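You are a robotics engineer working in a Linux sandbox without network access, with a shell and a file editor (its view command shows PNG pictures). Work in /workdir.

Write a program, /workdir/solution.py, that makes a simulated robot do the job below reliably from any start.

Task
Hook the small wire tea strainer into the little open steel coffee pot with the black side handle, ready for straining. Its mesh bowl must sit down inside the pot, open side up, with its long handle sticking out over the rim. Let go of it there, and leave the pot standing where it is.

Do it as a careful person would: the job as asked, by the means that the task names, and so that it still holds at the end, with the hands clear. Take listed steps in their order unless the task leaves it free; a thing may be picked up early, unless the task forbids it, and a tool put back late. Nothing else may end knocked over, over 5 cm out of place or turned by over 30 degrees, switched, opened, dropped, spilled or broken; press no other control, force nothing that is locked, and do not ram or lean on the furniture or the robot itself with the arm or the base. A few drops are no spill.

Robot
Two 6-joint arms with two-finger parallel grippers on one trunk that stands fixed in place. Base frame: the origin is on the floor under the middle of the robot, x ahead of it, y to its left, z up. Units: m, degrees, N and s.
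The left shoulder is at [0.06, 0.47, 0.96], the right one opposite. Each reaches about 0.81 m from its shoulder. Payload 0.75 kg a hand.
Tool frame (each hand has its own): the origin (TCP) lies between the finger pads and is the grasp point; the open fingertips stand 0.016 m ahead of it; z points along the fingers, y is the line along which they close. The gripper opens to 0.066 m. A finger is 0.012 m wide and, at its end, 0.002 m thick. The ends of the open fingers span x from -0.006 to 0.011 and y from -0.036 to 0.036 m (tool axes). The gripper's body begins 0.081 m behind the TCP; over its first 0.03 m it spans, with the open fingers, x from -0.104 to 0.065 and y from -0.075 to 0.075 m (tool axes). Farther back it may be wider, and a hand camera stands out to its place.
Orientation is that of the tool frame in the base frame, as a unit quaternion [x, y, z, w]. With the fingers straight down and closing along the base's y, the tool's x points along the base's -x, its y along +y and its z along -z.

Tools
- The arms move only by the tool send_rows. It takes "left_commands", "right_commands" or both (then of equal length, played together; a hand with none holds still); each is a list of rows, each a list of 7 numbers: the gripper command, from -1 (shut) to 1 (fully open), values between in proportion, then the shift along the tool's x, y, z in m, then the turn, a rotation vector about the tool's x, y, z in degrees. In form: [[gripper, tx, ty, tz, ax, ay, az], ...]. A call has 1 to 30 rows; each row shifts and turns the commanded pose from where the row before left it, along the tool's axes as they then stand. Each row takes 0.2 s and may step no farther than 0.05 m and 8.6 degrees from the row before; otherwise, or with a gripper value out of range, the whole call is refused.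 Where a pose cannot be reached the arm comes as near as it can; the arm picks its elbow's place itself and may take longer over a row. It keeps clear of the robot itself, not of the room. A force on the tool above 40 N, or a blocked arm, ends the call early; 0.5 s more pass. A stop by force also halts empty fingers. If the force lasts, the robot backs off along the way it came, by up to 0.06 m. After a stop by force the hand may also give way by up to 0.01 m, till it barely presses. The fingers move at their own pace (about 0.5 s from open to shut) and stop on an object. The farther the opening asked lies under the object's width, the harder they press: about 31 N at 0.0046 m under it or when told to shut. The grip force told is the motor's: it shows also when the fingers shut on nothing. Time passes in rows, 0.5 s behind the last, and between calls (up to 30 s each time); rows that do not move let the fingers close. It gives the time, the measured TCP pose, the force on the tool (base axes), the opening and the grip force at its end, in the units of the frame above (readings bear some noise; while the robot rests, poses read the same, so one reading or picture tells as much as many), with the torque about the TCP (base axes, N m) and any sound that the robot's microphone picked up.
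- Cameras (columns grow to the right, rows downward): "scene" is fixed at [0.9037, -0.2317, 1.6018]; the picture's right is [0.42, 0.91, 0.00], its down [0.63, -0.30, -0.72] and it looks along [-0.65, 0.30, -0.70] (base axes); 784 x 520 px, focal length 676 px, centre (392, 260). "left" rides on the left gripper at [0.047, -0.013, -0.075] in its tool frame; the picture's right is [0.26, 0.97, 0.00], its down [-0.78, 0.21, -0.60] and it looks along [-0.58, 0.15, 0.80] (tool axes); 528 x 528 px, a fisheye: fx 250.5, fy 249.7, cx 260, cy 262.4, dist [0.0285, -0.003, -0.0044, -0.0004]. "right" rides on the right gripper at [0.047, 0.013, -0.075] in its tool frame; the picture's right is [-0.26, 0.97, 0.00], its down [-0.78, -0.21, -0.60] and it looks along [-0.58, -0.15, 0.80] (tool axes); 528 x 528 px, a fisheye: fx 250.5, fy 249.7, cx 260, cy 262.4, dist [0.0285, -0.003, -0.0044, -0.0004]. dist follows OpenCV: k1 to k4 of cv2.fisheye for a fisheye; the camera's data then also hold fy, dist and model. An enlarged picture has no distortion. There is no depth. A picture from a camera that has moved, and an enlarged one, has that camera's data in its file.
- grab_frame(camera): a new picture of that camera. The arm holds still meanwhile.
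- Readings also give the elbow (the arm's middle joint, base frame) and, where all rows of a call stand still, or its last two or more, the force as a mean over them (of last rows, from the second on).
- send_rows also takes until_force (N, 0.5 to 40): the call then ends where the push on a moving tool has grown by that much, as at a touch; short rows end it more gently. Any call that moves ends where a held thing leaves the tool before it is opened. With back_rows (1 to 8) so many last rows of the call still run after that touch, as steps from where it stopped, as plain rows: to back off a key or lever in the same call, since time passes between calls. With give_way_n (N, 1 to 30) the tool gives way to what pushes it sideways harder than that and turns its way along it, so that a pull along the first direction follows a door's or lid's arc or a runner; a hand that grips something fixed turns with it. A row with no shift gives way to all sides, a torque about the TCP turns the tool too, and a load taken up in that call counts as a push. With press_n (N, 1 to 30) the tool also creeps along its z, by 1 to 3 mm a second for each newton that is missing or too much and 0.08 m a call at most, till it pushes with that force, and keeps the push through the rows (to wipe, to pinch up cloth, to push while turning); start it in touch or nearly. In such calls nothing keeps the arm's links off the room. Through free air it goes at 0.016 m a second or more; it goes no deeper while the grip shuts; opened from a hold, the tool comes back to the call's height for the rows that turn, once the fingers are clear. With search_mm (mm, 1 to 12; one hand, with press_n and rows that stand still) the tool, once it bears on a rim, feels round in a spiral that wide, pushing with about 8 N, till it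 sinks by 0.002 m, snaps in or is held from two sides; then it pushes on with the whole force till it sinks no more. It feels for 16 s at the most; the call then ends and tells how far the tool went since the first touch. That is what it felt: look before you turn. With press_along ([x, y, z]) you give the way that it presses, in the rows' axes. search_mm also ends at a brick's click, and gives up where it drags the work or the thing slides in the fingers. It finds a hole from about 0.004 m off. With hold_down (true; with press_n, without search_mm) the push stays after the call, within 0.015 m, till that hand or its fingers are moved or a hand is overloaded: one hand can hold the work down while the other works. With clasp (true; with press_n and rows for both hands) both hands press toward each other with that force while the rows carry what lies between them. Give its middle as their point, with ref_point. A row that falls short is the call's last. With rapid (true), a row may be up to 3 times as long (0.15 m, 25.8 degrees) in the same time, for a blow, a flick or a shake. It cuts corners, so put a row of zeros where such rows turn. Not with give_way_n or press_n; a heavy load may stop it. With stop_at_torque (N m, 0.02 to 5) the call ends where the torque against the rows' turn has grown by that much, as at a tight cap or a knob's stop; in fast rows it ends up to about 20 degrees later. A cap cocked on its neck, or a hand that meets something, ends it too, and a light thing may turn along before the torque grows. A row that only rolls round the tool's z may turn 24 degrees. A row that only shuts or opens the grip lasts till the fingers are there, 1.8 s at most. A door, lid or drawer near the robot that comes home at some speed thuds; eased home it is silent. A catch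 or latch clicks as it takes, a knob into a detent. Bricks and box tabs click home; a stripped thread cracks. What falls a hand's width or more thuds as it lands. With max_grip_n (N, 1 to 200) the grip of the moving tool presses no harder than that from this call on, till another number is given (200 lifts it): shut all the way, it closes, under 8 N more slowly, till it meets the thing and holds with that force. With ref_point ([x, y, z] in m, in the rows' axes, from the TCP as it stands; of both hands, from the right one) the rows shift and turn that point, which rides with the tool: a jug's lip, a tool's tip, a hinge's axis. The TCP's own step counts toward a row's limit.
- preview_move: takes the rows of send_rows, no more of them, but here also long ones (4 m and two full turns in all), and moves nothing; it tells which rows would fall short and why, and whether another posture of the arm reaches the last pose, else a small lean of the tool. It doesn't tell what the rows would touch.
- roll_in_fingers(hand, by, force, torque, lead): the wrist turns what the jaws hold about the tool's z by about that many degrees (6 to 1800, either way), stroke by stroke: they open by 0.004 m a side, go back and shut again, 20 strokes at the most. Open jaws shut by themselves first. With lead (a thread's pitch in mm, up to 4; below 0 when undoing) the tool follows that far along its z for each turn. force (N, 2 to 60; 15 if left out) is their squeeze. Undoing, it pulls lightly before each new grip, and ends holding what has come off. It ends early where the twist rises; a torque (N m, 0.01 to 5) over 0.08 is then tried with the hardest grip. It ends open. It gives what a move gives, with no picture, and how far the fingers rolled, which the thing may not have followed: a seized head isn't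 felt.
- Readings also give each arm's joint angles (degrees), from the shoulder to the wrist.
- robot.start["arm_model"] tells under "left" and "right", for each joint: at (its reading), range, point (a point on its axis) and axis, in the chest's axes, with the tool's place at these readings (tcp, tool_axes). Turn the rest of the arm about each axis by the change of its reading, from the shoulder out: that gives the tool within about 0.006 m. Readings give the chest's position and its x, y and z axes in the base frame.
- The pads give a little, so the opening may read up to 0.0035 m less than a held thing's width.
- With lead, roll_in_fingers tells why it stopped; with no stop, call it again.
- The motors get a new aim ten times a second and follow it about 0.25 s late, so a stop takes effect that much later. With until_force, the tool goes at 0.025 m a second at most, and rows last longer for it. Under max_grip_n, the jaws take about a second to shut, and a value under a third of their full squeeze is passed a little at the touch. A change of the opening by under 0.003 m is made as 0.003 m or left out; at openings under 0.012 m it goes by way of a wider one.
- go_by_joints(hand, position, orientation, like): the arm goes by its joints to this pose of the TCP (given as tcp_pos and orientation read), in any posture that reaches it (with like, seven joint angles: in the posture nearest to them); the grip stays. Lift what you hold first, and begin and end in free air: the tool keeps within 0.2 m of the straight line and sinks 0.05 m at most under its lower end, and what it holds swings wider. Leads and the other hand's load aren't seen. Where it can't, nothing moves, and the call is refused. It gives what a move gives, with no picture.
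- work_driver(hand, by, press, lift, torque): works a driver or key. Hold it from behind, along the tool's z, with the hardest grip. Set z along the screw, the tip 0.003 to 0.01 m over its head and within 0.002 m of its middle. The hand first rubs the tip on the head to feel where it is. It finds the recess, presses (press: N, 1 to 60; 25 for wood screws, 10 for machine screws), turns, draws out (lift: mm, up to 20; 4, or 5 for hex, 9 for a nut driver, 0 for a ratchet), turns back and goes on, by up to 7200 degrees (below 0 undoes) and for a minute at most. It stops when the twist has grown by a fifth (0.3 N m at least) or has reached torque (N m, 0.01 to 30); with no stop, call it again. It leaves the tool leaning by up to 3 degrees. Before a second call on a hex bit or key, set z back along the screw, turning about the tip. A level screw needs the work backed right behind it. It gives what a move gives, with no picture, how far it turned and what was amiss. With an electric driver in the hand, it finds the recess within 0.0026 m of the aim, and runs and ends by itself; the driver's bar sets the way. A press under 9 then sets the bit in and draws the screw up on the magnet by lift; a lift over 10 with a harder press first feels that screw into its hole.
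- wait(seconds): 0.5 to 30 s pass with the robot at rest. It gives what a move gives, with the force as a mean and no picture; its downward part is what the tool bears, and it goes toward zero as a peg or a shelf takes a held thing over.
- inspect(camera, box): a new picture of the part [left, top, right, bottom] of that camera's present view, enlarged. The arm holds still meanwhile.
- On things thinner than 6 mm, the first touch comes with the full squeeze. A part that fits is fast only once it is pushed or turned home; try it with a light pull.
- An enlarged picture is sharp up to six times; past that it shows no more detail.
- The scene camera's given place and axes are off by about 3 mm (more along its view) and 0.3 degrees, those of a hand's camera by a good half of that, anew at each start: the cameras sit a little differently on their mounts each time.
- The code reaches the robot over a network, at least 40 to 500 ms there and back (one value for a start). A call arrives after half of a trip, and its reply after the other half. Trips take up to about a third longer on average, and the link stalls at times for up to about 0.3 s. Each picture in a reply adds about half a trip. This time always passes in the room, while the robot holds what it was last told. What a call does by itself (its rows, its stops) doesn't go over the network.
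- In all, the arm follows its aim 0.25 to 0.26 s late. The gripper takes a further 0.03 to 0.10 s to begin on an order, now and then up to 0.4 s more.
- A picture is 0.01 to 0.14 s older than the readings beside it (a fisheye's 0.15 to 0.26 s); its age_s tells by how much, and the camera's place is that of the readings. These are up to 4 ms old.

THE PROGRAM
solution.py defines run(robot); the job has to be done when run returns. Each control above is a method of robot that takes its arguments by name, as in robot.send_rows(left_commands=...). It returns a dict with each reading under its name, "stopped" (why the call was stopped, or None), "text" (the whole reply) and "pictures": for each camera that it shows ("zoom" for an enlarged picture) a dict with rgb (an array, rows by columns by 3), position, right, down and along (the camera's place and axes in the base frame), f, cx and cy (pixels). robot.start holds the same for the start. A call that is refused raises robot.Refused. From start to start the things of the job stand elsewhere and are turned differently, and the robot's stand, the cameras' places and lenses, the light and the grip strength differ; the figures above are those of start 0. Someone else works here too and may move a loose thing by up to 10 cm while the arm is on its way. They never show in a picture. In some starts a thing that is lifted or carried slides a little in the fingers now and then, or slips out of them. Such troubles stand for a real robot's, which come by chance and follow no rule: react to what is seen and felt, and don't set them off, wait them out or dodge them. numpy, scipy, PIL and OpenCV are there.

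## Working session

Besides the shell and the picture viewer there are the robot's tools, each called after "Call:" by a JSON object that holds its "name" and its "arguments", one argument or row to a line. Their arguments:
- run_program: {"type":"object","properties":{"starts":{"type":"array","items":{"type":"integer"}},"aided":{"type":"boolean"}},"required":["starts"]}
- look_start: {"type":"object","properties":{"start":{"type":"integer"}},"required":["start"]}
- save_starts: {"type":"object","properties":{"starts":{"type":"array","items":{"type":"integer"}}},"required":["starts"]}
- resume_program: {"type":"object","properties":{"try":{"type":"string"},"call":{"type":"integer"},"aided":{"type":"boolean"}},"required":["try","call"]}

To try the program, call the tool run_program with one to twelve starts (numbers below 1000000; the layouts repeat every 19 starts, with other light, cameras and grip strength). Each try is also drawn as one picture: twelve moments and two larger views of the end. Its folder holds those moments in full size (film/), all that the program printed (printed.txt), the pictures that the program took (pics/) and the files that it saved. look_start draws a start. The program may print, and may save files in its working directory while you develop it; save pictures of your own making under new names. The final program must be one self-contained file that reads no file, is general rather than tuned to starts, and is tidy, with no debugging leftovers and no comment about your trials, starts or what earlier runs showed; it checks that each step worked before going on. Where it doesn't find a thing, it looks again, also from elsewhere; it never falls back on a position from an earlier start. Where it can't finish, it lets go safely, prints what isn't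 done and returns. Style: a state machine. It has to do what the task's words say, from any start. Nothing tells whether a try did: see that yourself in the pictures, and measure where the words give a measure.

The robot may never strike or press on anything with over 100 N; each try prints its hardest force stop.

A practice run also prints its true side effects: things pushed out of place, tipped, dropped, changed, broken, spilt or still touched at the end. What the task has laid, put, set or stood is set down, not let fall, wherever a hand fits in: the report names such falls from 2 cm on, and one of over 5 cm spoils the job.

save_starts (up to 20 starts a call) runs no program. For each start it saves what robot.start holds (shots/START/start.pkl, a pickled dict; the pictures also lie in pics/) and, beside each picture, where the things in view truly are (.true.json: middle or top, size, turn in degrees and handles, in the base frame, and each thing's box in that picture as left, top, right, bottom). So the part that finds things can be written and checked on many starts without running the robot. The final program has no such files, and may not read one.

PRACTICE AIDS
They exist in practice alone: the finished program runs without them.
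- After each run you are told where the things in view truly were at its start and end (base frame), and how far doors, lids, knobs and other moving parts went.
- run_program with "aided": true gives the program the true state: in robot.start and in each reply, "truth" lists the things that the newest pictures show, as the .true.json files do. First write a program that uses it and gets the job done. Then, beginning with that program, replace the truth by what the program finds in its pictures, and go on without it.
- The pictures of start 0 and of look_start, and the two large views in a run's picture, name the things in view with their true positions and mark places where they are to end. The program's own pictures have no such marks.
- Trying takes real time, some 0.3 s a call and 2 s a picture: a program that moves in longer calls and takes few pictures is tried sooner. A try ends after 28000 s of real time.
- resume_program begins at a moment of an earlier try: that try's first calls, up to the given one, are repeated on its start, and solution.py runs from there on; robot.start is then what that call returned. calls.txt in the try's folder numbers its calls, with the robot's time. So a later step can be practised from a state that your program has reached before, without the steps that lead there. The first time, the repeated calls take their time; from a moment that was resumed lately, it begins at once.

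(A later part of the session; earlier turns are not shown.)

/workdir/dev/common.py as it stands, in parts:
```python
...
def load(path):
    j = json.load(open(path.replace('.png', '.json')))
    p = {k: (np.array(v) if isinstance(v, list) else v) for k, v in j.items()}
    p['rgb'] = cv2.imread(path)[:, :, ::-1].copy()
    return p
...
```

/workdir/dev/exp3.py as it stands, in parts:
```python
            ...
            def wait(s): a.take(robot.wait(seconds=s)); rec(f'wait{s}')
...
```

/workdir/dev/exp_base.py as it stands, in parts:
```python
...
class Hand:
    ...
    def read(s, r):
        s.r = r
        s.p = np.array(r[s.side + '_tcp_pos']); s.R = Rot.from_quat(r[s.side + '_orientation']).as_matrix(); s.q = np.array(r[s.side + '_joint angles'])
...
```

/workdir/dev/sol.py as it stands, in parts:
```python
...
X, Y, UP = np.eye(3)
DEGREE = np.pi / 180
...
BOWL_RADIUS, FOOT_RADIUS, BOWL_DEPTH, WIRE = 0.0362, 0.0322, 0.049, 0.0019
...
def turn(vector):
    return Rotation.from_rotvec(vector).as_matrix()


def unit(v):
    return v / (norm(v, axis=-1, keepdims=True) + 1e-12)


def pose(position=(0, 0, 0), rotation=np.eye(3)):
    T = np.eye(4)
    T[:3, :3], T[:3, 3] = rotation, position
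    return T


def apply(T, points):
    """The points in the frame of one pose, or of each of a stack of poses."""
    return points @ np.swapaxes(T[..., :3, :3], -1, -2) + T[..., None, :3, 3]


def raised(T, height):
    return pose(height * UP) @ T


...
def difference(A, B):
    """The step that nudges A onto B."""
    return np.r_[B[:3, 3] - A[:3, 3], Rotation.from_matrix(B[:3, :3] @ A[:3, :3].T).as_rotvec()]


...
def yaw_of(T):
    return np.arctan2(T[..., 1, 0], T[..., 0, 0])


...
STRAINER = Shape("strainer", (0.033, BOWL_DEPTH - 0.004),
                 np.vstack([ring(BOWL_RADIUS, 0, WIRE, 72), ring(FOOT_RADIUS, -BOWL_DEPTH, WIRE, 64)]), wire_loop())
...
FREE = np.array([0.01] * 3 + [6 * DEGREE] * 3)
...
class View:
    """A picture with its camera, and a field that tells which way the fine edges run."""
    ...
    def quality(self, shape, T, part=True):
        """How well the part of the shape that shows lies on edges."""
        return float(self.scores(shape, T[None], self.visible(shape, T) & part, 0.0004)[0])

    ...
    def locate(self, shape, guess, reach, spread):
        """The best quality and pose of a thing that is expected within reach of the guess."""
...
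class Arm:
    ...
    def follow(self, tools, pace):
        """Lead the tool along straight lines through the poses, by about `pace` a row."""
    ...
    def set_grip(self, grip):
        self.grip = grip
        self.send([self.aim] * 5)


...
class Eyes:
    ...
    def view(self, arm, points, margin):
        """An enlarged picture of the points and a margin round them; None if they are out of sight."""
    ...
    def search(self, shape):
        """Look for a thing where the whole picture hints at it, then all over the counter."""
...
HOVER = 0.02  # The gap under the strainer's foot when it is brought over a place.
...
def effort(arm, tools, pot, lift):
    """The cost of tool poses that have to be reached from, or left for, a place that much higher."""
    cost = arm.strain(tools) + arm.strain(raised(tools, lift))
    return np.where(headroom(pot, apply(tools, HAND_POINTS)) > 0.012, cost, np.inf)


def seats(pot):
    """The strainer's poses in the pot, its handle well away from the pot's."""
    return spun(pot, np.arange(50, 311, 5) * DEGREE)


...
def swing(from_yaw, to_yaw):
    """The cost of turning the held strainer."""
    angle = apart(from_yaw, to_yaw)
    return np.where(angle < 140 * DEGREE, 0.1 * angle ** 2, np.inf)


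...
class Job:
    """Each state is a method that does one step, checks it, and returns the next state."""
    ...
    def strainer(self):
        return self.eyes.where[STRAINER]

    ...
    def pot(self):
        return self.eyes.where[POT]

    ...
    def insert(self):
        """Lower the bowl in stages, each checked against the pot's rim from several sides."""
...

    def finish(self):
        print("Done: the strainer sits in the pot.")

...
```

View /tmp/a.png

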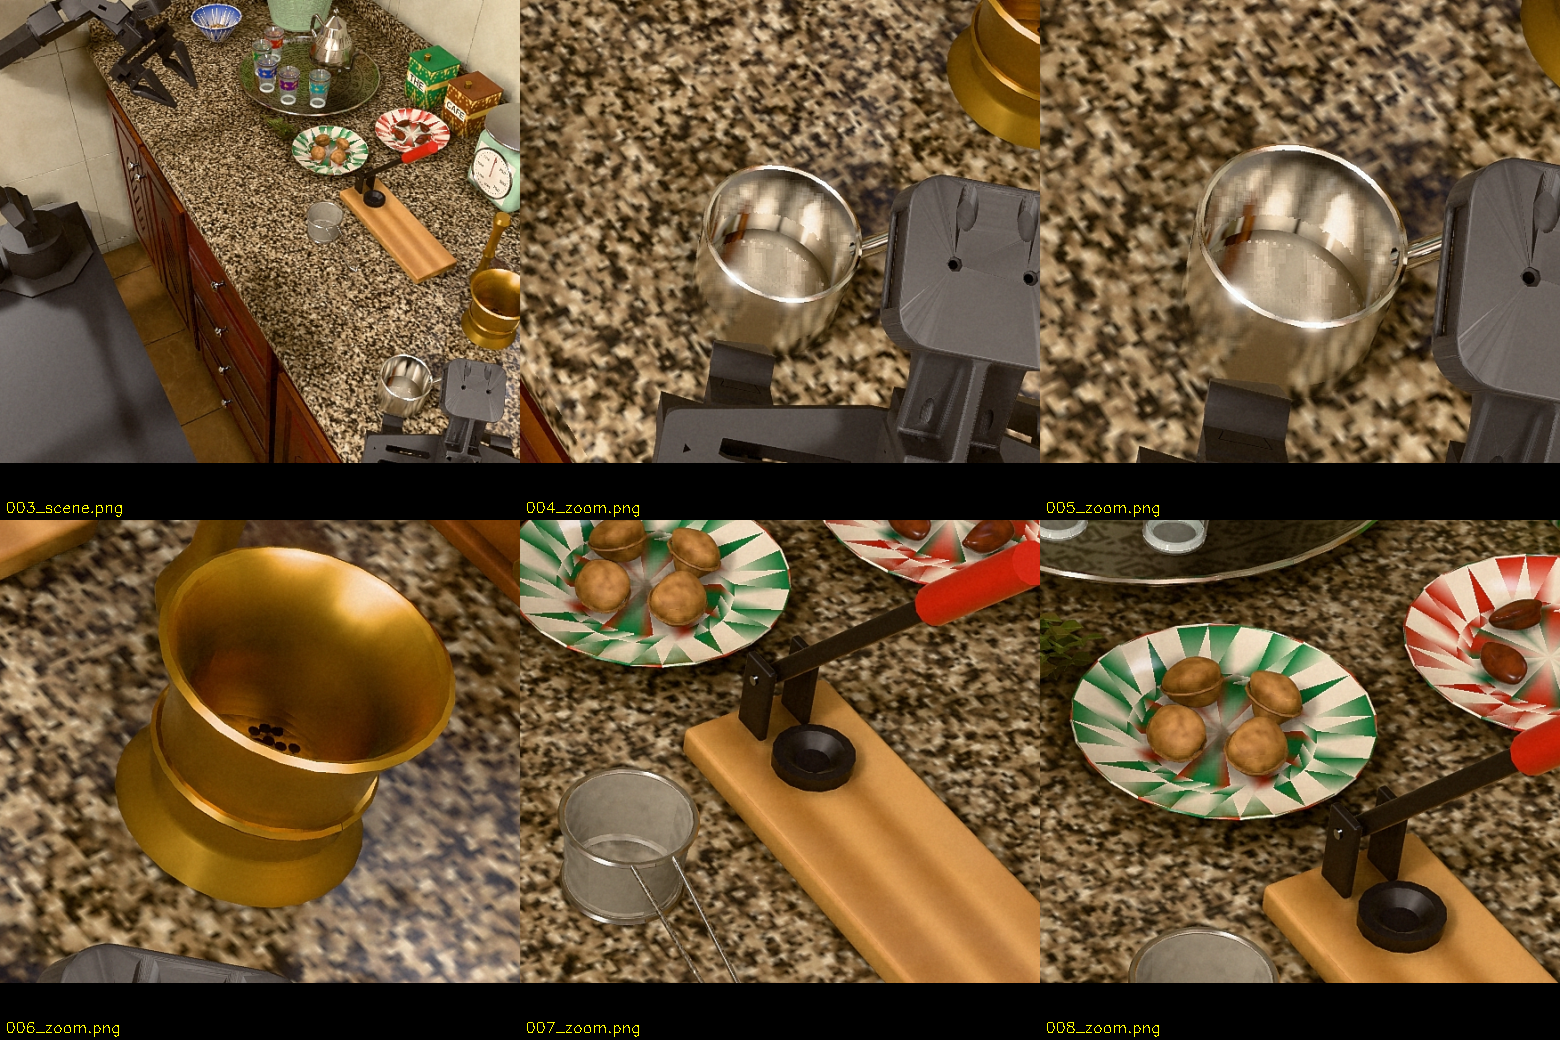

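```bash
cd /workdir; python - <<'EOF'
import json, glob, numpy as np, re
np.set_printoptions(suppress=True)
seen = {}
for f in glob.glob('runs/*/pics/000_scene.json') + glob.glob('shots/*/pics/000_scene.json'):
    n = int(re.search(r'(?:start|shots/)(\d+)', f).group(1)); d = json.load(open(f)); seen[n] = d
for n, d in sorted(seen.items(), key=lambda k: (k[0] % 19, k[0])):
    print(n % 19, n, np.round(d['position'], 2), np.round(d['along'], 2), round(d['f']))
EOF
```

```text
0 0 [ 0.9  -0.23  1.6 ] [-0.65  0.3  -0.7 ] 676
0 1007 [ 0.71 -0.4   1.64] [-0.4   0.49 -0.78] 714
1 1 [0.96 0.07 1.78] [-0.66 -0.11 -0.74] 709
1 20 [0.89 0.48 1.63] [-0.59 -0.48 -0.65] 652
1 39 [-0.3   0.28  1.68] [ 0.71 -0.33 -0.63] 714
1 58 [ 0.48 -0.71  1.71] [-0.17  0.68 -0.71] 632
1 77 [ 0.82 -0.33  1.83] [-0.47  0.41 -0.78] 714
1 96 [ 0.89 -0.18  1.83] [-0.61  0.11 -0.78] 684
1 115 [ 0.95 -0.2   1.77] [-0.67  0.13 -0.73] 682
1 134 [0.31 0.52 1.83] [ 0.02 -0.52 -0.85] 465
1 153 [ 0.76 -0.67  1.62] [-0.53  0.63 -0.56] 714
1 1008 [ 0.97 -0.19  1.76] [-0.69  0.12 -0.71] 681
1 4010 [ 0.64 -0.67  1.69] [-0.37  0.64 -0.67] 714
2 2 [ 0.71 -0.4   1.7 ] [-0.39  0.5  -0.77] 541
2 1009 [ 0.74 -0.45  1.63] [-0.4   0.52 -0.76] 675
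2 3707 [ 0.84 -0.36  1.62] [-0.52  0.41 -0.75] 680
3 3 [ 0.9  -0.04  1.69] [-0.61  0.1  -0.79] 556
3 22 [1.07 0.   1.63] [-0.73 -0.12 -0.67] 594
3 1010 [0.7  0.45 1.69] [-0.36 -0.54 -0.77] 628
3 3404 [ 0.98 -0.26  1.52] [-0.7   0.39 -0.6 ] 660
4 4 [0.96 0.3  1.68] [-0.62 -0.33 -0.71] 663
4 1011 [ 0.83 -0.67  1.58] [-0.55  0.61 -0.56] 714
4 3101 [ 0.32 -0.69  1.72] [ 0.06  0.76 -0.65] 714
5 5 [0.91 0.39 1.49] [-0.7  -0.45 -0.56] 610
5 24 [ 0.71 -0.76  1.56] [-0.44  0.73 -0.52] 714
5 1012 [1.07 0.09 1.59] [-0.78 -0.19 -0.6 ] 705
6 6 [ 0.9  -0.04  1.77] [-0.58 -0.09 -0.81] 622
6 1013 [1.09 0.11 2.04] [-0.56 -0.18 -0.81] 714
7 7 [0.91 0.25 1.83] [-0.55 -0.25 -0.8 ] 655
7 2002 [0.86 0.27 1.85] [-0.49 -0.27 -0.83] 623
7 4111 [ 0.57 -0.8   1.59] [-0.26  0.79 -0.56] 714
8 8 [0.91 0.62 1.6 ] [-0.52 -0.59 -0.62] 595
8 2003 [1.01 0.13 1.82] [-0.58 -0.13 -0.8 ] 714
8 3808 [ 0.62 -0.56  1.85] [-0.26  0.52 -0.82] 644
9 9 [1.12 0.13 1.47] [-0.85 -0.04 -0.53] 623
9 3505 [ 0.9  -0.34  1.96] [-0.46  0.42 -0.78] 685
10 10 [ 0.93 -0.16  1.61] [-0.66  0.26 -0.71] 683
10 2005 [0.82 0.41 1.65] [-0.52 -0.48 -0.71] 617
10 3202 [ 0.89 -0.31  1.78] [-0.57  0.22 -0.79] 672
11 11 [ 0.6  -0.56  1.56] [-0.21  0.72 -0.67] 660
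12 12 [1.01 0.1  1.79] [-0.63 -0.12 -0.76] 686
12 31 [ 1.05 -0.51  1.57] [-0.74  0.45 -0.51] 673
12 50 [ 0.82 -0.66  1.64] [-0.53  0.63 -0.57] 714
12 2007 [ 0.97 -0.29  1.78] [-0.65  0.24 -0.72] 655
13 13 [0.98 0.01 1.68] [-0.67  0.02 -0.74] 657
13 2008 [0.82 0.31 1.73] [-0.48 -0.37 -0.8 ] 572
13 4212 [ 0.07 -0.53  1.85] [ 0.32  0.61 -0.72] 714
14 14 [ 0.6  -0.57  1.46] [-0.27  0.77 -0.57] 648
14 1002 [ 0.82 -0.41  1.57] [-0.53  0.56 -0.64] 554
14 3909 [ 0.93 -0.02  1.68] [-0.6   0.11 -0.79] 714
15 15 [0.77 0.48 1.65] [-0.42 -0.56 -0.71] 615
15 1003 [ 0.82 -0.3   1.64] [-0.53  0.41 -0.74] 708
15 3606 [ 0.56 -0.58  1.46] [-0.21  0.81 -0.54] 666
16 16 [ 0.96 -0.21  1.74] [-0.61  0.07 -0.79] 714
16 1004 [ 0.94 -0.09  1.76] [-0.57 -0.04 -0.82] 714
16 3303 [ 1.03 -0.06  1.55] [-0.75  0.12 -0.65] 644
17 17 [ 0.76 -0.28  1.7 ] [-0.4   0.38 -0.83] 668
17 1005 [ 0.78 -0.34  1.66] [-0.42  0.45 -0.79] 673
18 18 [ 0.98 -0.63  1.55] [-0.66  0.55 -0.52] 714
18 1006 [0.82 0.68 1.81] [-0.33 -0.6  -0.73] 714
```

```bash
cd /workdir; cat > dev/drops.py <<'EOF'
import numpy as np, random
import sol
from sol import *
def state(r):
    t = {t['name']: t for t in r.get('truth', [])}
    s, p = t.get('tea strainer'), t.get('coffee pot') or t.get('little coffee pot')
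    return s and (s['centre'], s['yaw'], s['tilt']), p and (p.get('centre', p.get('top')), p['tilt'])
class Drops(Job):
    count = 0
    def failed(self, t, s): return s
    def choose(self):
        self.tries = 0
        return Job.choose(self)
    def carry(self):
        if self.plan.spot is not None or self.count >= 6: return Job.carry(self)
        self.count += 1
        robot, arm = self.arm.robot, self.arm
        hold = inv(self.eyes.held); ends = seats(self.pot)
        cost = effort(self.arm, ends @ hold, self.pot, BOWL_DEPTH + HOVER) + swing(yaw_of(self.strainer), yaw_of(ends))
        goal = ends[np.argmin(cost)]
        gap = [0.16, 0.12, 0.10, 0.075, 0.04, 0.015][self.count - 1]
        high = [0.02, 0.05, 0.085, 0.085, 0.085, 0.085][self.count - 1]
        way = unit(self.strainer[:2, 3] - self.pot[:2, 3])
        T = pose([*(self.pot[:2, 3] + gap * way), 0.931 + high], self.strainer[:3, :3] if gap > 0.09 else goal[:3, :3])
        arm.follow([raised(self.strainer, high - 0.015) @ hold, T @ hold], 0.015)
        weak = WEAK
        look = lambda: state(robot.inspect(camera='scene', box=[150, 60, 650, 460]))
        if weak:
            try:
                robot.send_rows(**{arm.side + '_commands': [[-1, 0, 0, 0, 0, 0, 0]] * 8}, max_grip_n=1)
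                a = look()
                for k in range(4): r = robot.send_rows(**{arm.side + '_commands': [[(0.021 + 0.0015 * k) / 0.033 - 1, 0, 0, 0, 0, 0, 0]] * 3}, max_grip_n=200)
            except Exception as e: print(e)
        else: a = None; arm.set_grip(1.0)
        robot.wait(seconds=2)
        print(gap, high, a and a[0], '->', look())
        return self.release
WEAK = False
def run(robot):
    global WEAK
    WEAK = robot.start['pictures']['scene']['position'][1] < -0.25
    Drops(robot).run()
EOF
cat > solution.py <<'EOF'
import sys
sys.path.insert(0, '/workdir/dev')
from drops import run
EOF
```

```text
(no output)
```

Call:
{"name": "run_program", "arguments": {
  "starts": [1,7,12,2,17,14],
  "aided": true
}}

```text
start 1: the program crashed; ended at 27 s after 28 calls; force stops 0; side effects: none; picture: runs/021_start1/film.png
truly, at the start (base frame, m): tea strainer middle [0.44, 0.303, 0.906], turned 95.0 degrees; coffee pot top [0.437, 0.039, 0.884], turned -2.0 degrees; little coffee pot middle [0.468, 0.038, 0.931], turned -2.0 degrees
truly, at the end (base frame, m): tea strainer middle [0.439, 0.262, 0.906], turned 95.0 degrees; coffee pot top [0.437, 0.039, 0.884], turned -2.0 degrees; little coffee pot middle [0.468, 0.038, 0.931], turned -2.0 degrees; cutlery drawer middle [0.589, 0.348, 0.72], slid to 0.0 (shut 0.0, open 0.35); lever nutcracker middle [0.74, 0.21, 0.916], turned -90.0 degrees; nutcracker lever middle [0.74, 0.234, 1.054], turned to -49.9 degrees (shut -50.0, open 18.0); walnut middle [0.711, 0.477, 0.904], turned -90.0 degrees; walnut middle [0.745, 0.445, 0.903], turned 1.0 degrees; painted plate middle [0.745, 0.48, 0.892], turned -90.0 degrees; walnut middle [0.745, 0.515, 0.903], turned -179.0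 degrees; walnut middle [0.78, 0.48, 0.903], turned 91.0 degrees; mint bunch middle [0.685, 0.63, 0.894], turned -82.0 degrees; spoon drawer middle [0.589, 0.348, 0.545], slid to 0.0 (shut 0.0, open 0.35)
truly, parts that move: nutcracker lever turns from -50 (shut) to 18 (open) degrees: -49.9 at the start, -49.9 to -49.9 on the way, -49.9 at the end; cutlery drawer slides from 0 (shut) to 350 (open) mm: 0 at the start, 0 to 0 on the way, 0 at the end; spoon drawer slides from 0 (shut) to 350 (open) mm: 0 at the start, 0 to 0 on the way, 0 at the end
Traceback (most recent call last):
  File "/workdir/dev/drops.py", line 42, in run
    Drops(robot).run()
    ~~~~~~~~~~~~~~~~^^
  File "/workdir/dev/sol.py", line 698, in run
    state = state()
  File "/workdir/dev/drops.py", line 36, in carry
    print(gap, high, a and a[0], '->', look())
                                       ~~~~^^
  File "/workdir/dev/drops.py", line 27, in <lambda>
    look = lambda: state(robot.inspect(camera='scene', box=[150, 60, 650, 460]))
                   ~~~~~^^^^^^^^^^^^^^^^^^^^^^^^^^^^^^^^^^^^^^^^^^^^^^^^^^^^^^^^
  File "/workdir/dev/drops.py", line 7, in state
    return s and (s['centre'], s['yaw'], s['tilt']), p and (p.get('centre', p.get('top')), p['tilt'])
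                                                                                           ~^^^^^^^^
KeyError: 'tilt'

start 7: the program crashed; ended at 32 s after 28 calls; force stops 0; side effects: none; picture: runs/021_start7/film.png
truly, at the start (base frame, m): tea strainer middle [0.52, 0.325, 0.906], turned 86.0 degrees; coffee pot top [0.47, -0.124, 0.884], turned 166.0 degrees; little coffee pot middle [0.44, -0.116, 0.931], turned 166.0 degrees; nutcracker lever middle [0.74, 0.184, 1.054], turned to -49.9 degrees (shut -50.0, open 18.0)
truly, at the end (base frame, m): tea strainer middle [0.491, 0.095, 0.906], turned 88.0 degrees; coffee pot top [0.47, -0.124, 0.884], turned 166.0 degrees; lever nutcracker middle [0.74, 0.16, 0.916], turned -90.0 degrees; little coffee pot middle [0.44, -0.116, 0.931], turned 166.0 degrees; nutcracker lever middle [0.74, 0.184, 1.054], turned to -49.9 degrees (shut -50.0, open 18.0); cutlery drawer middle [0.589, 0.298, 0.72], slid to 0.0 (shut 0.0, open 0.35); brass pestle middle [0.8, -0.03, 0.972], turned -90.0 degrees; brass mortar middle [0.75, -0.12, 0.931], turned -90.0 degrees; walnut middle [0.745, 0.395, 0.903], turned 1.0 degrees; walnut middle [0.711, 0.427, 0.904], turned -90.0 degrees; painted plate middle [0.745, 0.43, 0.892], turned -90.0 degrees; walnut middle [0.78, 0.43, 0.903], turned 91.0 degrees; walnut middle [0.745, 0.465, 0.903], turned -179.0 degrees; spoon drawer middle [0.589, 0.298, 0.545], slid to 0.0 (shut 0.0, open 0.35)
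truly, parts that move: nutcracker lever turns from -50 (shut) to 18 (open) degrees: -49.9 at the start, -49.9 to -49.9 on the way, -49.9 at the end; cutlery drawer slides from 0 (shut) to 350 (open) mm: 0 at the start, 0 to 0 on the way, 0 at the end; spoon drawer slides from 0 (shut) to 350 (open) mm: 0 at the start, 0 to 0 on the way, 0 at the end
Traceback (most recent call last):
  File "/workdir/dev/drops.py", line 42, in run
    Drops(robot).run()
    ~~~~~~~~~~~~~~~~^^
  File "/workdir/dev/sol.py", line 698, in run
    state = state()
  File "/workdir/dev/drops.py", line 36, in carry
    print(gap, high, a and a[0], '->', look())
                                       ~~~~^^
  File "/workdir/dev/drops.py", line 27, in <lambda>
    look = lambda: state(robot.inspect(camera='scene', box=[150, 60, 650, 460]))
                   ~~~~~^^^^^^^^^^^^^^^^^^^^^^^^^^^^^^^^^^^^^^^^^^^^^^^^^^^^^^^^
  File "/workdir/dev/drops.py", line 7, in state
    return s and (s['centre'], s['yaw'], s['tilt']), p and (p.get('centre', p.get('top')), p['tilt'])
                                                                                           ~^^^^^^^^
KeyError: 'tilt'

start 12: the program crashed; ended at 33 s after 28 calls; force stops 0; side effects: none; picture: runs/021_start12/film.png
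truly, at the start (base frame, m): tea strainer middle [0.52, 0.314, 0.906], turned 136.0 degrees; coffee pot top [0.457, 0.039, 0.884], turned -134.0 degrees; little coffee pot middle [0.435, 0.016, 0.931], turned -134.0 degrees
truly, at the end (base frame, m): tea strainer middle [0.473, 0.234, 0.906], turned 136.0 degrees; coffee pot top [0.457, 0.039, 0.884], turned -134.0 degrees; little coffee pot middle [0.435, 0.016, 0.931], turned -134.0 degrees; cutlery drawer middle [0.589, 0.298, 0.72], slid to 0.0 (shut 0.0, open 0.35); lever nutcracker middle [0.74, 0.16, 0.916], turned -90.0 degrees; walnut middle [0.711, 0.427, 0.904], turned -90.0 degrees; nutcracker lever middle [0.74, 0.184, 1.054], turned to -49.9 degrees (shut -50.0, open 18.0); walnut middle [0.745, 0.395, 0.903], turned 1.0 degrees; painted plate middle [0.745, 0.43, 0.892], turned -90.0 degrees; walnut middle [0.745, 0.465, 0.903], turned -179.0 degrees; walnut middle [0.78, 0.43, 0.903], turned 91.0 degrees; mint bunch middle [0.685, 0.58, 0.894], turned -82.0 degrees; spoon drawer middle [0.589, 0.298, 0.545], slid to 0.0 (shut 0.0, open 0.35); brass pestle middle [0.8, -0.03, 0.972], turned -90.0 degrees
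truly, parts that move: nutcracker lever turns from -50 (shut) to 18 (open) degrees: -49.9 at the start, -49.9 to -49.9 on the way, -49.9 at the end; cutlery drawer slides from 0 (shut) to 350 (open) mm: 0 at the start, 0 to 0 on the way, 0 at the end; spoon drawer slides from 0 (shut) to 350 (open) mm: 0 at the start, 0 to 0 on the way, 0 at the end
Traceback (most recent call last):
  File "/workdir/dev/drops.py", line 42, in run
    Drops(robot).run()
    ~~~~~~~~~~~~~~~~^^
  File "/workdir/dev/sol.py", line 698, in run
    state = state()
  File "/workdir/dev/drops.py", line 36, in carry
    print(gap, high, a and a[0], '->', look())
                                       ~~~~^^
  File "/workdir/dev/drops.py", line 27, in <lambda>
    look = lambda: state(robot.inspect(camera='scene', box=[150, 60, 650, 460]))
                   ~~~~~^^^^^^^^^^^^^^^^^^^^^^^^^^^^^^^^^^^^^^^^^^^^^^^^^^^^^^^^
  File "/workdir/dev/drops.py", line 7, in state
    return s and (s['centre'], s['yaw'], s['tilt']), p and (p.get('centre', p.get('top')), p['tilt'])
                                                                                           ~^^^^^^^^
KeyError: 'tilt'

start 2: the program crashed; ended at 32 s after 28 calls; force stops 0; side effects: tea strainer is still touched; picture: runs/021_start2/film.png
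truly, at the start (base frame, m): tea strainer middle [0.528, 0.109, 0.906], turned 154.0 degrees; coffee pot top [0.512, -0.153, 0.884], turned 105.0 degrees; little coffee pot middle [0.504, -0.123, 0.931], turned 105.0 degrees
truly, at the end (base frame, m): tea strainer middle [0.498, 0.028, 0.918], turned 155.0 degrees; coffee pot top [0.512, -0.153, 0.884], turned 105.0 degrees; little coffee pot middle [0.504, -0.123, 0.931], turned 105.0 degrees; lever nutcracker middle [0.74, 0.16, 0.916], turned -90.0 degrees; nutcracker lever middle [0.74, 0.184, 1.054], turned to -49.9 degrees (shut -50.0, open 18.0); brass mortar middle [0.75, -0.12, 0.931], turned -90.0 degrees; cutlery drawer middle [0.589, 0.298, 0.72], slid to 0.0 (shut 0.0, open 0.35); brass pestle middle [0.8, -0.03, 0.972], turned -90.0 degrees
truly, parts that move: nutcracker lever turns from -50 (shut) to 18 (open) degrees: -49.9 at the start, -49.9 to -49.9 on the way, -49.9 at the end; cutlery drawer slides from 0 (shut) to 350 (open) mm: 0 at the start, 0 to 0 on the way, 0 at the end; spoon drawer slides from 0 (shut) to 350 (open) mm: 0 at the start, 0 to 0 on the way, 0 at the end
'tilt'
Traceback (most recent call last):
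  File "/workdir/dev/drops.py", line 42, in run
    Drops(robot).run()
    ~~~~~~~~~~~~~~~~^^
  File "/workdir/dev/sol.py", line 698, in run
    state = state()
  File "/workdir/dev/drops.py", line 36, in carry
    print(gap, high, a and a[0], '->', look())
                     ^
UnboundLocalError: cannot access local variable 'a' where it is not associated with a value

start 17: the program crashed; ended at 31 s after 28 calls; force stops 0; side effects: tea strainer is still touched; picture: runs/021_start17/film.png
truly, at the start (base frame, m): tea strainer middle [0.536, 0.147, 0.906], turned -146.0 degrees; coffee pot top [0.543, -0.104, 0.884], turned 86.0 degrees; little coffee pot middle [0.545, -0.073, 0.931], turned 86.0 degrees
truly, at the end (base frame, m): tea strainer middle [0.497, 0.051, 0.916], turned -146.0 degrees; coffee pot top [0.543, -0.104, 0.884], turned 86.0 degrees; little coffee pot middle [0.545, -0.073, 0.931], turned 86.0 degrees; brass mortar middle [0.75, -0.07, 0.931], turned -90.0 degrees; brass pestle middle [0.8, 0.02, 0.972], turned -90.0 degrees; lever nutcracker middle [0.74, 0.21, 0.916], turned -90.0 degrees; nutcracker lever middle [0.74, 0.234, 1.054], turned to -49.9 degrees (shut -50.0, open 18.0); cutlery drawer middle [0.589, 0.348, 0.72], slid to 0.0 (shut 0.0, open 0.35); orange half middle [0.711, -0.342, 0.912], turned -90.0 degrees
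truly, parts that move: nutcracker lever turns from -50 (shut) to 18 (open) degrees: -49.9 at the start, -49.9 to -49.9 on the way, -49.9 at the end; cutlery drawer slides from 0 (shut) to 350 (open) mm: 0 at the start, 0 to 0 on the way, 0 at the end
'tilt'
Traceback (most recent call last):
  File "/workdir/dev/drops.py", line 42, in run
    Drops(robot).run()
    ~~~~~~~~~~~~~~~~^^
  File "/workdir/dev/sol.py", line 698, in run
    state = state()
  File "/workdir/dev/drops.py", line 36, in carry
    print(gap, high, a and a[0], '->', look())
                     ^
UnboundLocalError: cannot access local variable 'a' where it is not associated with a value

start 14: the program ran to its end; ended at 198 s after 146 calls; force stops 0; side effects: none; picture: runs/021_start14/film.png
truly, at the start (base frame, m): tea strainer middle [0.549, 0.188, 0.906], turned 109.0 degrees; little coffee pot middle [0.505, -0.058, 0.931], turned 114.0 degrees
truly, at the end (base frame, m): tea strainer middle [0.444, -0.008, 0.901], turned -152.0 degrees; coffee pot top [0.523, -0.077, 0.884], turned 136.0 degrees; nutcracker lever middle [0.74, 0.234, 1.054], turned to -49.9 degrees (shut -50.0, open 18.0); little coffee pot middle [0.5, -0.055, 0.931], turned 136.0 degrees
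truly, parts that move: nutcracker lever turns from -50 (shut) to 18 (open) degrees: -49.9 at the start, -49.9 to -49.9 on the way, -49.9 at the end; cutlery drawer slides from 0 (shut) to 350 (open) mm: 0 at the start, 0 to 0 on the way, 0 at the end; spoon drawer slides from 0 (shut) to 350 (open) mm: 0 at the start, 0 to 0 on the way, 0 at the end
0.16 0.02 ([0.534, 0.128, 0.919], 109.0, 8) -> (([0.534, 0.131, 0.906], 111.0, 0), ([0.505, -0.058, 0.931], 0))
0.12 0.05 ([0.52, 0.098, 0.94], 112.0, 23) -> (([0.513, 0.113, 0.906], 113.0, 0), ([0.505, -0.058, 0.931], 0))
0.1 0.085 ([0.501, 0.092, 0.963], 112.0, 43) -> (([0.491, 0.14, 0.906], 100.0, 0), ([0.505, -0.058, 0.931], 0))
0.075 0.085 ([0.448, 0.003, 0.996], 164.0, 2) -> (([0.444, -0.008, 0.901], -152.0, 86), ([0.5, -0.055, 0.931], 0))
Not done: the strainer is not in the pot, because None.
```

```bash
cd /workdir; python - <<'EOF'
s = open('dev/drops.py').read()
s = s.replace("p and (p.get('centre', p.get('top')), p['tilt'])", "p and (p.get('centre', p.get('top')), p.get('tilt'))")
s = s.replace("look = lambda: state(robot.inspect(camera='scene', box=[150, 60, 650, 460]))", "look = lambda: (self.eyes.view(None, T[None, :3, 3] - [0, 0, 0.06], 0.07), state({'truth': robot.truth}))[1]")
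s = s.replace("Drops(robot).run()", "Drops(Spy(robot)).run()").replace("from sol import *", "from sol import *\nfrom dbg import Spy")
s = s.replace("[0.16, 0.12, 0.10, 0.075, 0.04, 0.015]", "[0.10, 0.10, 0.09, 0.02, 0.04, 0.06]").replace("[0.02, 0.05, 0.085, 0.085, 0.085, 0.085]", "[0.085] * 6")
s = s.replace("    def finish", "    def finish").replace("class Drops(Job):", "class Drops(Job):\n    def finish(self): return self.choose if self.count < 6 else None")
open('dev/drops.py', 'w').write(s)
EOF
```

```text
(no output)
```

Call:
{"name": "run_program", "arguments": {
  "starts": [1,7,12,2,17],
  "aided": true
}}

```text
start 1: the program crashed; ended at 20 s after 24 calls; force stops 0; side effects: tea strainer is still touched; picture: runs/022_start1/film.png
truly, at the start (base frame, m): tea strainer middle [0.44, 0.303, 0.906], turned 95.0 degrees; coffee pot top [0.437, 0.039, 0.884], turned -2.0 degrees; little coffee pot middle [0.468, 0.038, 0.931], turned -2.0 degrees
truly, at the end (base frame, m): tea strainer middle [0.44, 0.303, 0.926], turned 95.0 degrees; coffee pot top [0.437, 0.039, 0.884], turned -2.0 degrees; cutlery drawer middle [0.589, 0.348, 0.72], slid to 0.0 (shut 0.0, open 0.35); little coffee pot middle [0.468, 0.038, 0.931], turned -2.0 degrees; walnut middle [0.711, 0.477, 0.904], turned -90.0 degrees; walnut middle [0.745, 0.445, 0.903], turned 1.0 degrees; lever nutcracker middle [0.74, 0.21, 0.916], turned -90.0 degrees; nutcracker lever middle [0.74, 0.234, 1.054], turned to -49.9 degrees (shut -50.0, open 18.0); painted plate middle [0.745, 0.48, 0.892], turned -90.0 degrees; walnut middle [0.745, 0.515, 0.903], turned -179.0 degrees; walnut middle [0.78, 0.48, 0.903], turned 91.0 degrees; mint bunch middle [0.685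, 0.63, 0.894], turned -82.0 degrees; spoon drawer middle [0.589, 0.348, 0.545], slid to 0.0 (shut 0.0, open 0.35)
truly, parts that move: nutcracker lever turns from -50 (shut) to 18 (open) degrees: -49.9 at the start, -49.9 to -49.9 on the way, -49.9 at the end; cutlery drawer slides from 0 (shut) to 350 (open) mm: 0 at the start, 0 to 0 on the way, 0 at the end; spoon drawer slides from 0 (shut) to 350 (open) mm: 0 at the start, 0 to 0 on the way, 0 at the end
Traceback (most recent call last):
  File "/workdir/dev/drops.py", line 44, in run
    Drops(Spy(robot)).run()
    ~~~~~~~~~~~~~~~~~~~~~^^
  File "/workdir/dev/sol.py", line 698, in run
    state = state()
  File "/workdir/dev/drops.py", line 24, in carry
    high = [0.085] * 6[self.count - 1]
                     ~^^^^^^^^^^^^^^^^
TypeError: 'int' object is not subscriptable

start 7: the program crashed; ended at 22 s after 24 calls; force stops 0; side effects: tea strainer is still touched; picture: runs/022_start7/film.png
truly, at the start (base frame, m): tea strainer middle [0.52, 0.325, 0.906], turned 86.0 degrees; coffee pot top [0.47, -0.124, 0.884], turned 166.0 degrees; little coffee pot middle [0.44, -0.116, 0.931], turned 166.0 degrees; nutcracker lever middle [0.74, 0.184, 1.054], turned to -49.9 degrees (shut -50.0, open 18.0)
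truly, at the end (base frame, m): tea strainer middle [0.52, 0.325, 0.924], turned 85.0 degrees; coffee pot top [0.47, -0.124, 0.884], turned 166.0 degrees; walnut middle [0.711, 0.427, 0.904], turned -90.0 degrees; walnut middle [0.745, 0.395, 0.903], turned 1.0 degrees; painted plate middle [0.745, 0.43, 0.892], turned -90.0 degrees; cutlery drawer middle [0.589, 0.298, 0.72], slid to 0.0 (shut 0.0, open 0.35); walnut middle [0.745, 0.465, 0.903], turned -179.0 degrees; mint bunch middle [0.685, 0.58, 0.894], turned -82.0 degrees; walnut middle [0.78, 0.43, 0.903], turned 91.0 degrees; lever nutcracker middle [0.74, 0.16, 0.916], turned -90.0 degrees; nutcracker lever middle [0.74, 0.184, 1.054], turned to -49.9 degrees (shut -50.0, open 18.0); little coffee pot middle [0.44, -0.116, 0.931], turned 166.0 degrees; tea glass middle [0.765, 0.665, 0.927], turned -90.0 degrees; tea glass middle [0.826, 0.618, 0.927], turned -90.0 degrees; date middle [0.924, 0.4, 0.898], turned -89.0 degrees; spoon drawer middle [0.589, 0.298, 0.545], slid to 0.0 (shut 0.0, open 0.35)
truly, parts that move: nutcracker lever turns from -50 (shut) to 18 (open) degrees: -49.9 at the start, -49.9 to -49.9 on the way, -49.9 at the end; cutlery drawer slides from 0 (shut) to 350 (open) mm: 0 at the start, 0 to 0 on the way, 0 at the end; spoon drawer slides from 0 (shut) to 350 (open) mm: 0 at the start, 0 to 0 on the way, 0 at the end
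Traceback (most recent call last):
  File "/workdir/dev/drops.py", line 44, in run
    Drops(Spy(robot)).run()
    ~~~~~~~~~~~~~~~~~~~~~^^
  File "/workdir/dev/sol.py", line 698, in run
    state = state()
  File "/workdir/dev/drops.py", line 24, in carry
    high = [0.085] * 6[self.count - 1]
                     ~^^^^^^^^^^^^^^^^
TypeError: 'int' object is not subscriptable

start 12: the program crashed; ended at 25 s after 24 calls; force stops 0; side effects: tea strainer is still touched; picture: runs/022_start12/film.png
truly, at the start (base frame, m): tea strainer middle [0.52, 0.314, 0.906], turned 136.0 degrees; coffee pot top [0.457, 0.039, 0.884], turned -134.0 degrees; little coffee pot middle [0.435, 0.016, 0.931], turned -134.0 degrees
truly, at the end (base frame, m): tea strainer middle [0.52, 0.315, 0.925], turned 135.0 degrees; coffee pot top [0.457, 0.039, 0.884], turned -134.0 degrees; walnut middle [0.711, 0.427, 0.904], turned -90.0 degrees; cutlery drawer middle [0.589, 0.298, 0.72], slid to 0.0 (shut 0.0, open 0.35); walnut middle [0.745, 0.395, 0.903], turned 1.0 degrees; painted plate middle [0.745, 0.43, 0.892], turned -90.0 degrees; walnut middle [0.745, 0.465, 0.903], turned -179.0 degrees; mint bunch middle [0.685, 0.58, 0.894], turned -82.0 degrees; walnut middle [0.78, 0.43, 0.903], turned 91.0 degrees; lever nutcracker middle [0.74, 0.16, 0.916], turned -90.0 degrees; nutcracker lever middle [0.74, 0.184, 1.054], turned to -49.9 degrees (shut -50.0, open 18.0); little coffee pot middle [0.435, 0.016, 0.931], turned -134.0 degrees; spoon drawer middle [0.589, 0.298, 0.545], slid to 0.0 (shut 0.0, open 0.35); tea glass middle [0.765, 0.665, 0.927], turned -90.0 degrees; tea glass middle [0.826, 0.618, 0.927], turned -90.0 degrees;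 date middle [0.924, 0.4, 0.898], turned -89.0 degrees
truly, parts that move: nutcracker lever turns from -50 (shut) to 18 (open) degrees: -49.9 at the start, -49.9 to -49.9 on the way, -49.9 at the end; cutlery drawer slides from 0 (shut) to 350 (open) mm: 0 at the start, 0 to 0 on the way, 0 at the end; spoon drawer slides from 0 (shut) to 350 (open) mm: 0 at the start, 0 to 0 on the way, 0 at the end
Traceback (most recent call last):
  File "/workdir/dev/drops.py", line 44, in run
    Drops(Spy(robot)).run()
    ~~~~~~~~~~~~~~~~~~~~~^^
  File "/workdir/dev/sol.py", line 698, in run
    state = state()
  File "/workdir/dev/drops.py", line 24, in carry
    high = [0.085] * 6[self.count - 1]
                     ~^^^^^^^^^^^^^^^^
TypeError: 'int' object is not subscriptable

start 2: the program crashed; ended at 25 s after 24 calls; force stops 0; side effects: tea strainer is still touched; picture: runs/022_start2/film.png
truly, at the start (base frame, m): tea strainer middle [0.528, 0.109, 0.906], turned 154.0 degrees; coffee pot top [0.512, -0.153, 0.884], turned 105.0 degrees; little coffee pot middle [0.504, -0.123, 0.931], turned 105.0 degrees
truly, at the end (base frame, m): tea strainer middle [0.529, 0.109, 0.924], turned 155.0 degrees; coffee pot top [0.512, -0.153, 0.884], turned 105.0 degrees; little coffee pot middle [0.504, -0.123, 0.931], turned 105.0 degrees; lever nutcracker middle [0.74, 0.16, 0.916], turned -90.0 degrees; nutcracker lever middle [0.74, 0.184, 1.054], turned to -49.9 degrees (shut -50.0, open 18.0); cutlery drawer middle [0.589, 0.298, 0.72], slid to 0.0 (shut 0.0, open 0.35); brass pestle middle [0.8, -0.03, 0.972], turned -90.0 degrees; walnut middle [0.745, 0.395, 0.903], turned 1.0 degrees; walnut middle [0.711, 0.427, 0.904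], turned -90.0 degrees; brass mortar middle [0.75, -0.12, 0.931], turned -90.0 degrees; painted plate middle [0.745, 0.43, 0.892], turned -90.0 degrees; walnut middle [0.78, 0.43, 0.903], turned 91.0 degrees; walnut middle [0.745, 0.465, 0.903], turned -179.0 degrees; spoon drawer middle [0.589, 0.298, 0.545], slid to 0.0 (shut 0.0, open 0.35)
truly, parts that move: nutcracker lever turns from -50 (shut) to 18 (open) degrees: -49.9 at the start, -49.9 to -49.9 on the way, -49.9 at the end; cutlery drawer slides from 0 (shut) to 350 (open) mm: 0 at the start, 0 to 0 on the way, 0 at the end; spoon drawer slides from 0 (shut) to 350 (open) mm: 0 at the start, 0 to 0 on the way, 0 at the end
Traceback (most recent call last):
  File "/workdir/dev/drops.py", line 44, in run
    Drops(Spy(robot)).run()
    ~~~~~~~~~~~~~~~~~~~~~^^
  File "/workdir/dev/sol.py", line 698, in run
    state = state()
  File "/workdir/dev/drops.py", line 24, in carry
    high = [0.085] * 6[self.count - 1]
                     ~^^^^^^^^^^^^^^^^
TypeError: 'int' object is not subscriptable

start 17: the program crashed; ended at 23 s after 24 calls; force stops 0; side effects: tea strainer is still touched; picture: runs/022_start17/film.png
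truly, at the start (base frame, m): tea strainer middle [0.536, 0.147, 0.906], turned -146.0 degrees; coffee pot top [0.543, -0.104, 0.884], turned 86.0 degrees; little coffee pot middle [0.545, -0.073, 0.931], turned 86.0 degrees
truly, at the end (base frame, m): tea strainer middle [0.535, 0.147, 0.921], turned -146.0 degrees; coffee pot top [0.543, -0.104, 0.884], turned 86.0 degrees; little coffee pot middle [0.545, -0.073, 0.931], turned 86.0 degrees; lever nutcracker middle [0.74, 0.21, 0.916], turned -90.0 degrees; nutcracker lever middle [0.74, 0.234, 1.054], turned to -49.9 degrees (shut -50.0, open 18.0); brass mortar middle [0.75, -0.07, 0.931], turned -90.0 degrees; brass pestle middle [0.8, 0.02, 0.972], turned -90.0 degrees; cutlery drawer middle [0.589, 0.348, 0.72], slid to 0.0 (shut 0.0, open 0.35); walnut middle [0.745, 0.445, 0.903], turned 1.0 degrees; walnut middle [0.711, 0.477, 0.904], turned -90.0 degrees; painted plate middle [0.745, 0.48, 0.892], turned -90.0 degrees
truly, parts that move: nutcracker lever turns from -50 (shut) to 18 (open) degrees: -49.9 at the start, -49.9 to -49.9 on the way, -49.9 at the end; cutlery drawer slides from 0 (shut) to 350 (open) mm: 0 at the start, 0 to 0 on the way, 0 at the end
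/workdir/dev/drops.py:24: SyntaxWarning: 'int' object is not subscriptable; perhaps you missed a comma?
  high = [0.085] * 6[self.count - 1]
Traceback (most recent call last):
  File "/workdir/dev/drops.py", line 44, in run
    Drops(Spy(robot)).run()
    ~~~~~~~~~~~~~~~~~~~~~^^
  File "/workdir/dev/sol.py", line 698, in run
    state = state()
  File "/workdir/dev/drops.py", line 24, in carry
    high = [0.085] * 6[self.count - 1]
                     ~^^^^^^^^^^^^^^^^
TypeError: 'int' object is not subscriptable
```

```bash
cd /workdir; sed -i 's/high = \[0.085\] \* 6\[self.count - 1\]/high = 0.085/' dev/drops.py; python -W error -m py_compile dev/drops.py && echo ok
```

```text
ok
```

Call:
{"name": "run_program", "arguments": {
  "starts": [2],
  "aided": true
}}

```text
start 2: the program ran to its end; ended at 136 s after 119 calls; force stops 0; side effects: tea strainer was dropped, not set down; picture: runs/023_start2/film.png
truly, at the start (base frame, m): tea strainer middle [0.528, 0.109, 0.906], turned 154.0 degrees; coffee pot top [0.512, -0.153, 0.884], turned 105.0 degrees; little coffee pot middle [0.504, -0.123, 0.931], turned 105.0 degrees
truly, at the end (base frame, m): tea strainer middle [0.257, -0.049, 0.072], turned 16.0 degrees; coffee pot top [0.53, -0.192, 0.884], turned 127.0 degrees; little coffee pot middle [0.511, -0.167, 0.931], turned 127.0 degrees; nutcracker lever middle [0.74, 0.184, 1.054], turned to -49.9 degrees (shut -50.0, open 18.0)
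truly, parts that move: nutcracker lever turns from -50 (shut) to 18 (open) degrees: -49.9 at the start, -49.9 to -49.9 on the way, -49.9 at the end; cutlery drawer slides from 0 (shut) to 350 (open) mm: 0 at the start, 0 to 0 on the way, 0 at the end; spoon drawer slides from 0 (shut) to 350 (open) mm: 0 at the start, 0 to 0 on the way, 0 at the end
0.1 0.085 ([0.469, -0.015, 0.956], 156.0, 37) -> (([0.441, -0.017, 0.906], 164.0, 0), ([0.512, -0.153, 0.884], None))
0.1 0.085 ([0.417, -0.027, 0.969], 164.0, 46) -> (([0.37, -0.021, 0.906], 168.0, 0), ([0.508, -0.154, 0.884], None))
0.09 0.085 ([0.368, -0.056, 0.973], 165.0, 54) -> (([0.257, -0.049, 0.072], 16.0, 179), ([0.53, -0.192, 0.884], None))
Not done: the strainer is not in the pot, because None.
```

```bash
cd /workdir/dev; cat > t5.py <<'EOF'
import json, sys, numpy as np, cv2
from sol import *
np.set_printoptions(suppress=True, linewidth=200)
def pic(f):
    d = json.load(open(f + '.json')); d['rgb'] = cv2.imread(f + '.png')[:, :, ::-1]; return d
P = '/workdir/runs/012_start2008/pics/'
S0 = pose([0.5764, 0.1074, 0.931], turn(-129.7 * DEGREE * UP))
old = View.visible
def near(self, shape, T): return old(self, shape, T) & (norm(apply(T, shape.points) - self.eye, axis=1) > 0.07)
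for a, bs in ((55, (57, 59, 62, 64, 66, 71)), (87, (89, 94, 98, 103)), (119, (121, 127))):
    for name, f in (('all', old), ('far', near)):
        View.visible = f
        q, S = View(pic(P + f'{a:03d}_zoom')).locate(STRAINER, S0, 0.04, FREE)
        out = []
        for b in bs:
            v = View(pic(P + f'{b:03d}_zoom')); q2, T = v.locate(STRAINER, raised(S, 0.018 * (b == 127)), 0.01, FREE)
            d = difference(S, T); out.append(f'{b}: q{q2:.2f}/{v.quality(STRAINER, T, STRAINER.round):.2f} {norm(d[:3])*1e3:.0f}mm {np.degrees(norm(d[3:])):.1f}')
        print(name, f'{q:.2f}', ' | '.join(out))
import pickle
st = pickle.load(open('/workdir/shots/0/start.pkl', 'rb'))
print([j['range'] for j in st['arm_model']['left']['joints']] if 'joints' in st['arm_model']['left'] else str(st['arm_model']['left'])[:600])
EOF
python t5.py
```

```text
all 0.39 57: q0.33/0.33 3mm 4.7 | 59: q0.33/0.36 1mm 0.4 | 62: q0.33/0.34 2mm 4.5 | 64: q0.32/0.32 2mm 0.3 | 66: q0.41/0.44 3mm 5.2 | 71: q0.32/0.32 2mm 4.7
far 0.39 57: q0.35/0.36 2mm 4.8 | 59: q0.35/0.37 1mm 0.3 | 62: q0.35/0.36 2mm 4.4 | 64: q0.32/0.32 2mm 0.3 | 66: q0.42/0.44 3mm 5.1 | 71: q0.33/0.33 3mm 4.4
all 0.39 89: q0.33/0.33 2mm 4.5 | 94: q0.37/0.38 1mm 3.8 | 98: q0.34/0.35 2mm 5.2 | 103: q0.41/0.44 2mm 5.3
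far 0.39 89: q0.34/0.35 2mm 4.3 | 94: q0.40/0.40 2mm 3.8 | 98: q0.35/0.35 2mm 4.2 | 103: q0.41/0.44 2mm 5.3
all 0.37 121: q0.33/0.32 2mm 0.6 | 127: q0.30/0.25 18mm 5.2
far 0.37 121: q0.34/0.32 2mm 0.7 | 127: q0.31/0.25 18mm 5.2
{'at': [59.6, 12.47, 0.0, 52.14, -0.06, 115.98, 59.55], 'range': [[-175.0, 175.0], [-104.0, 70.0], [0.0, 0.0], [2.0, 178.0], [-175.0, 175.0], [-105.0, 126.0], [-175.0, 175.0]], 'point': [[0.06, 0.47, -0.048], [0.06, 0.47, 0.0], [0.06, 0.47, 0.0], [0.1222, 0.364, 0.2801], [0.2136, 0.2082, 0.3658], [0.2594, 0.1302, 0.4087], [0.2589, 0.1312, 0.304]], 'axis': [[0.0, 0.0, -1.0], [0.8625, 0.5061, 0.0], [0.0, 0.0, 0.0], [0.8625, 0.5061, 0.0], [-0.4572, 0.7792, -0.4288], [0.8623, 0.5064, 0.0009], [0.0044, -0.0093, 0.9999]], 'slides': [False, False, False, False, False, False, False], 'tcp': [0.2585, 0
```

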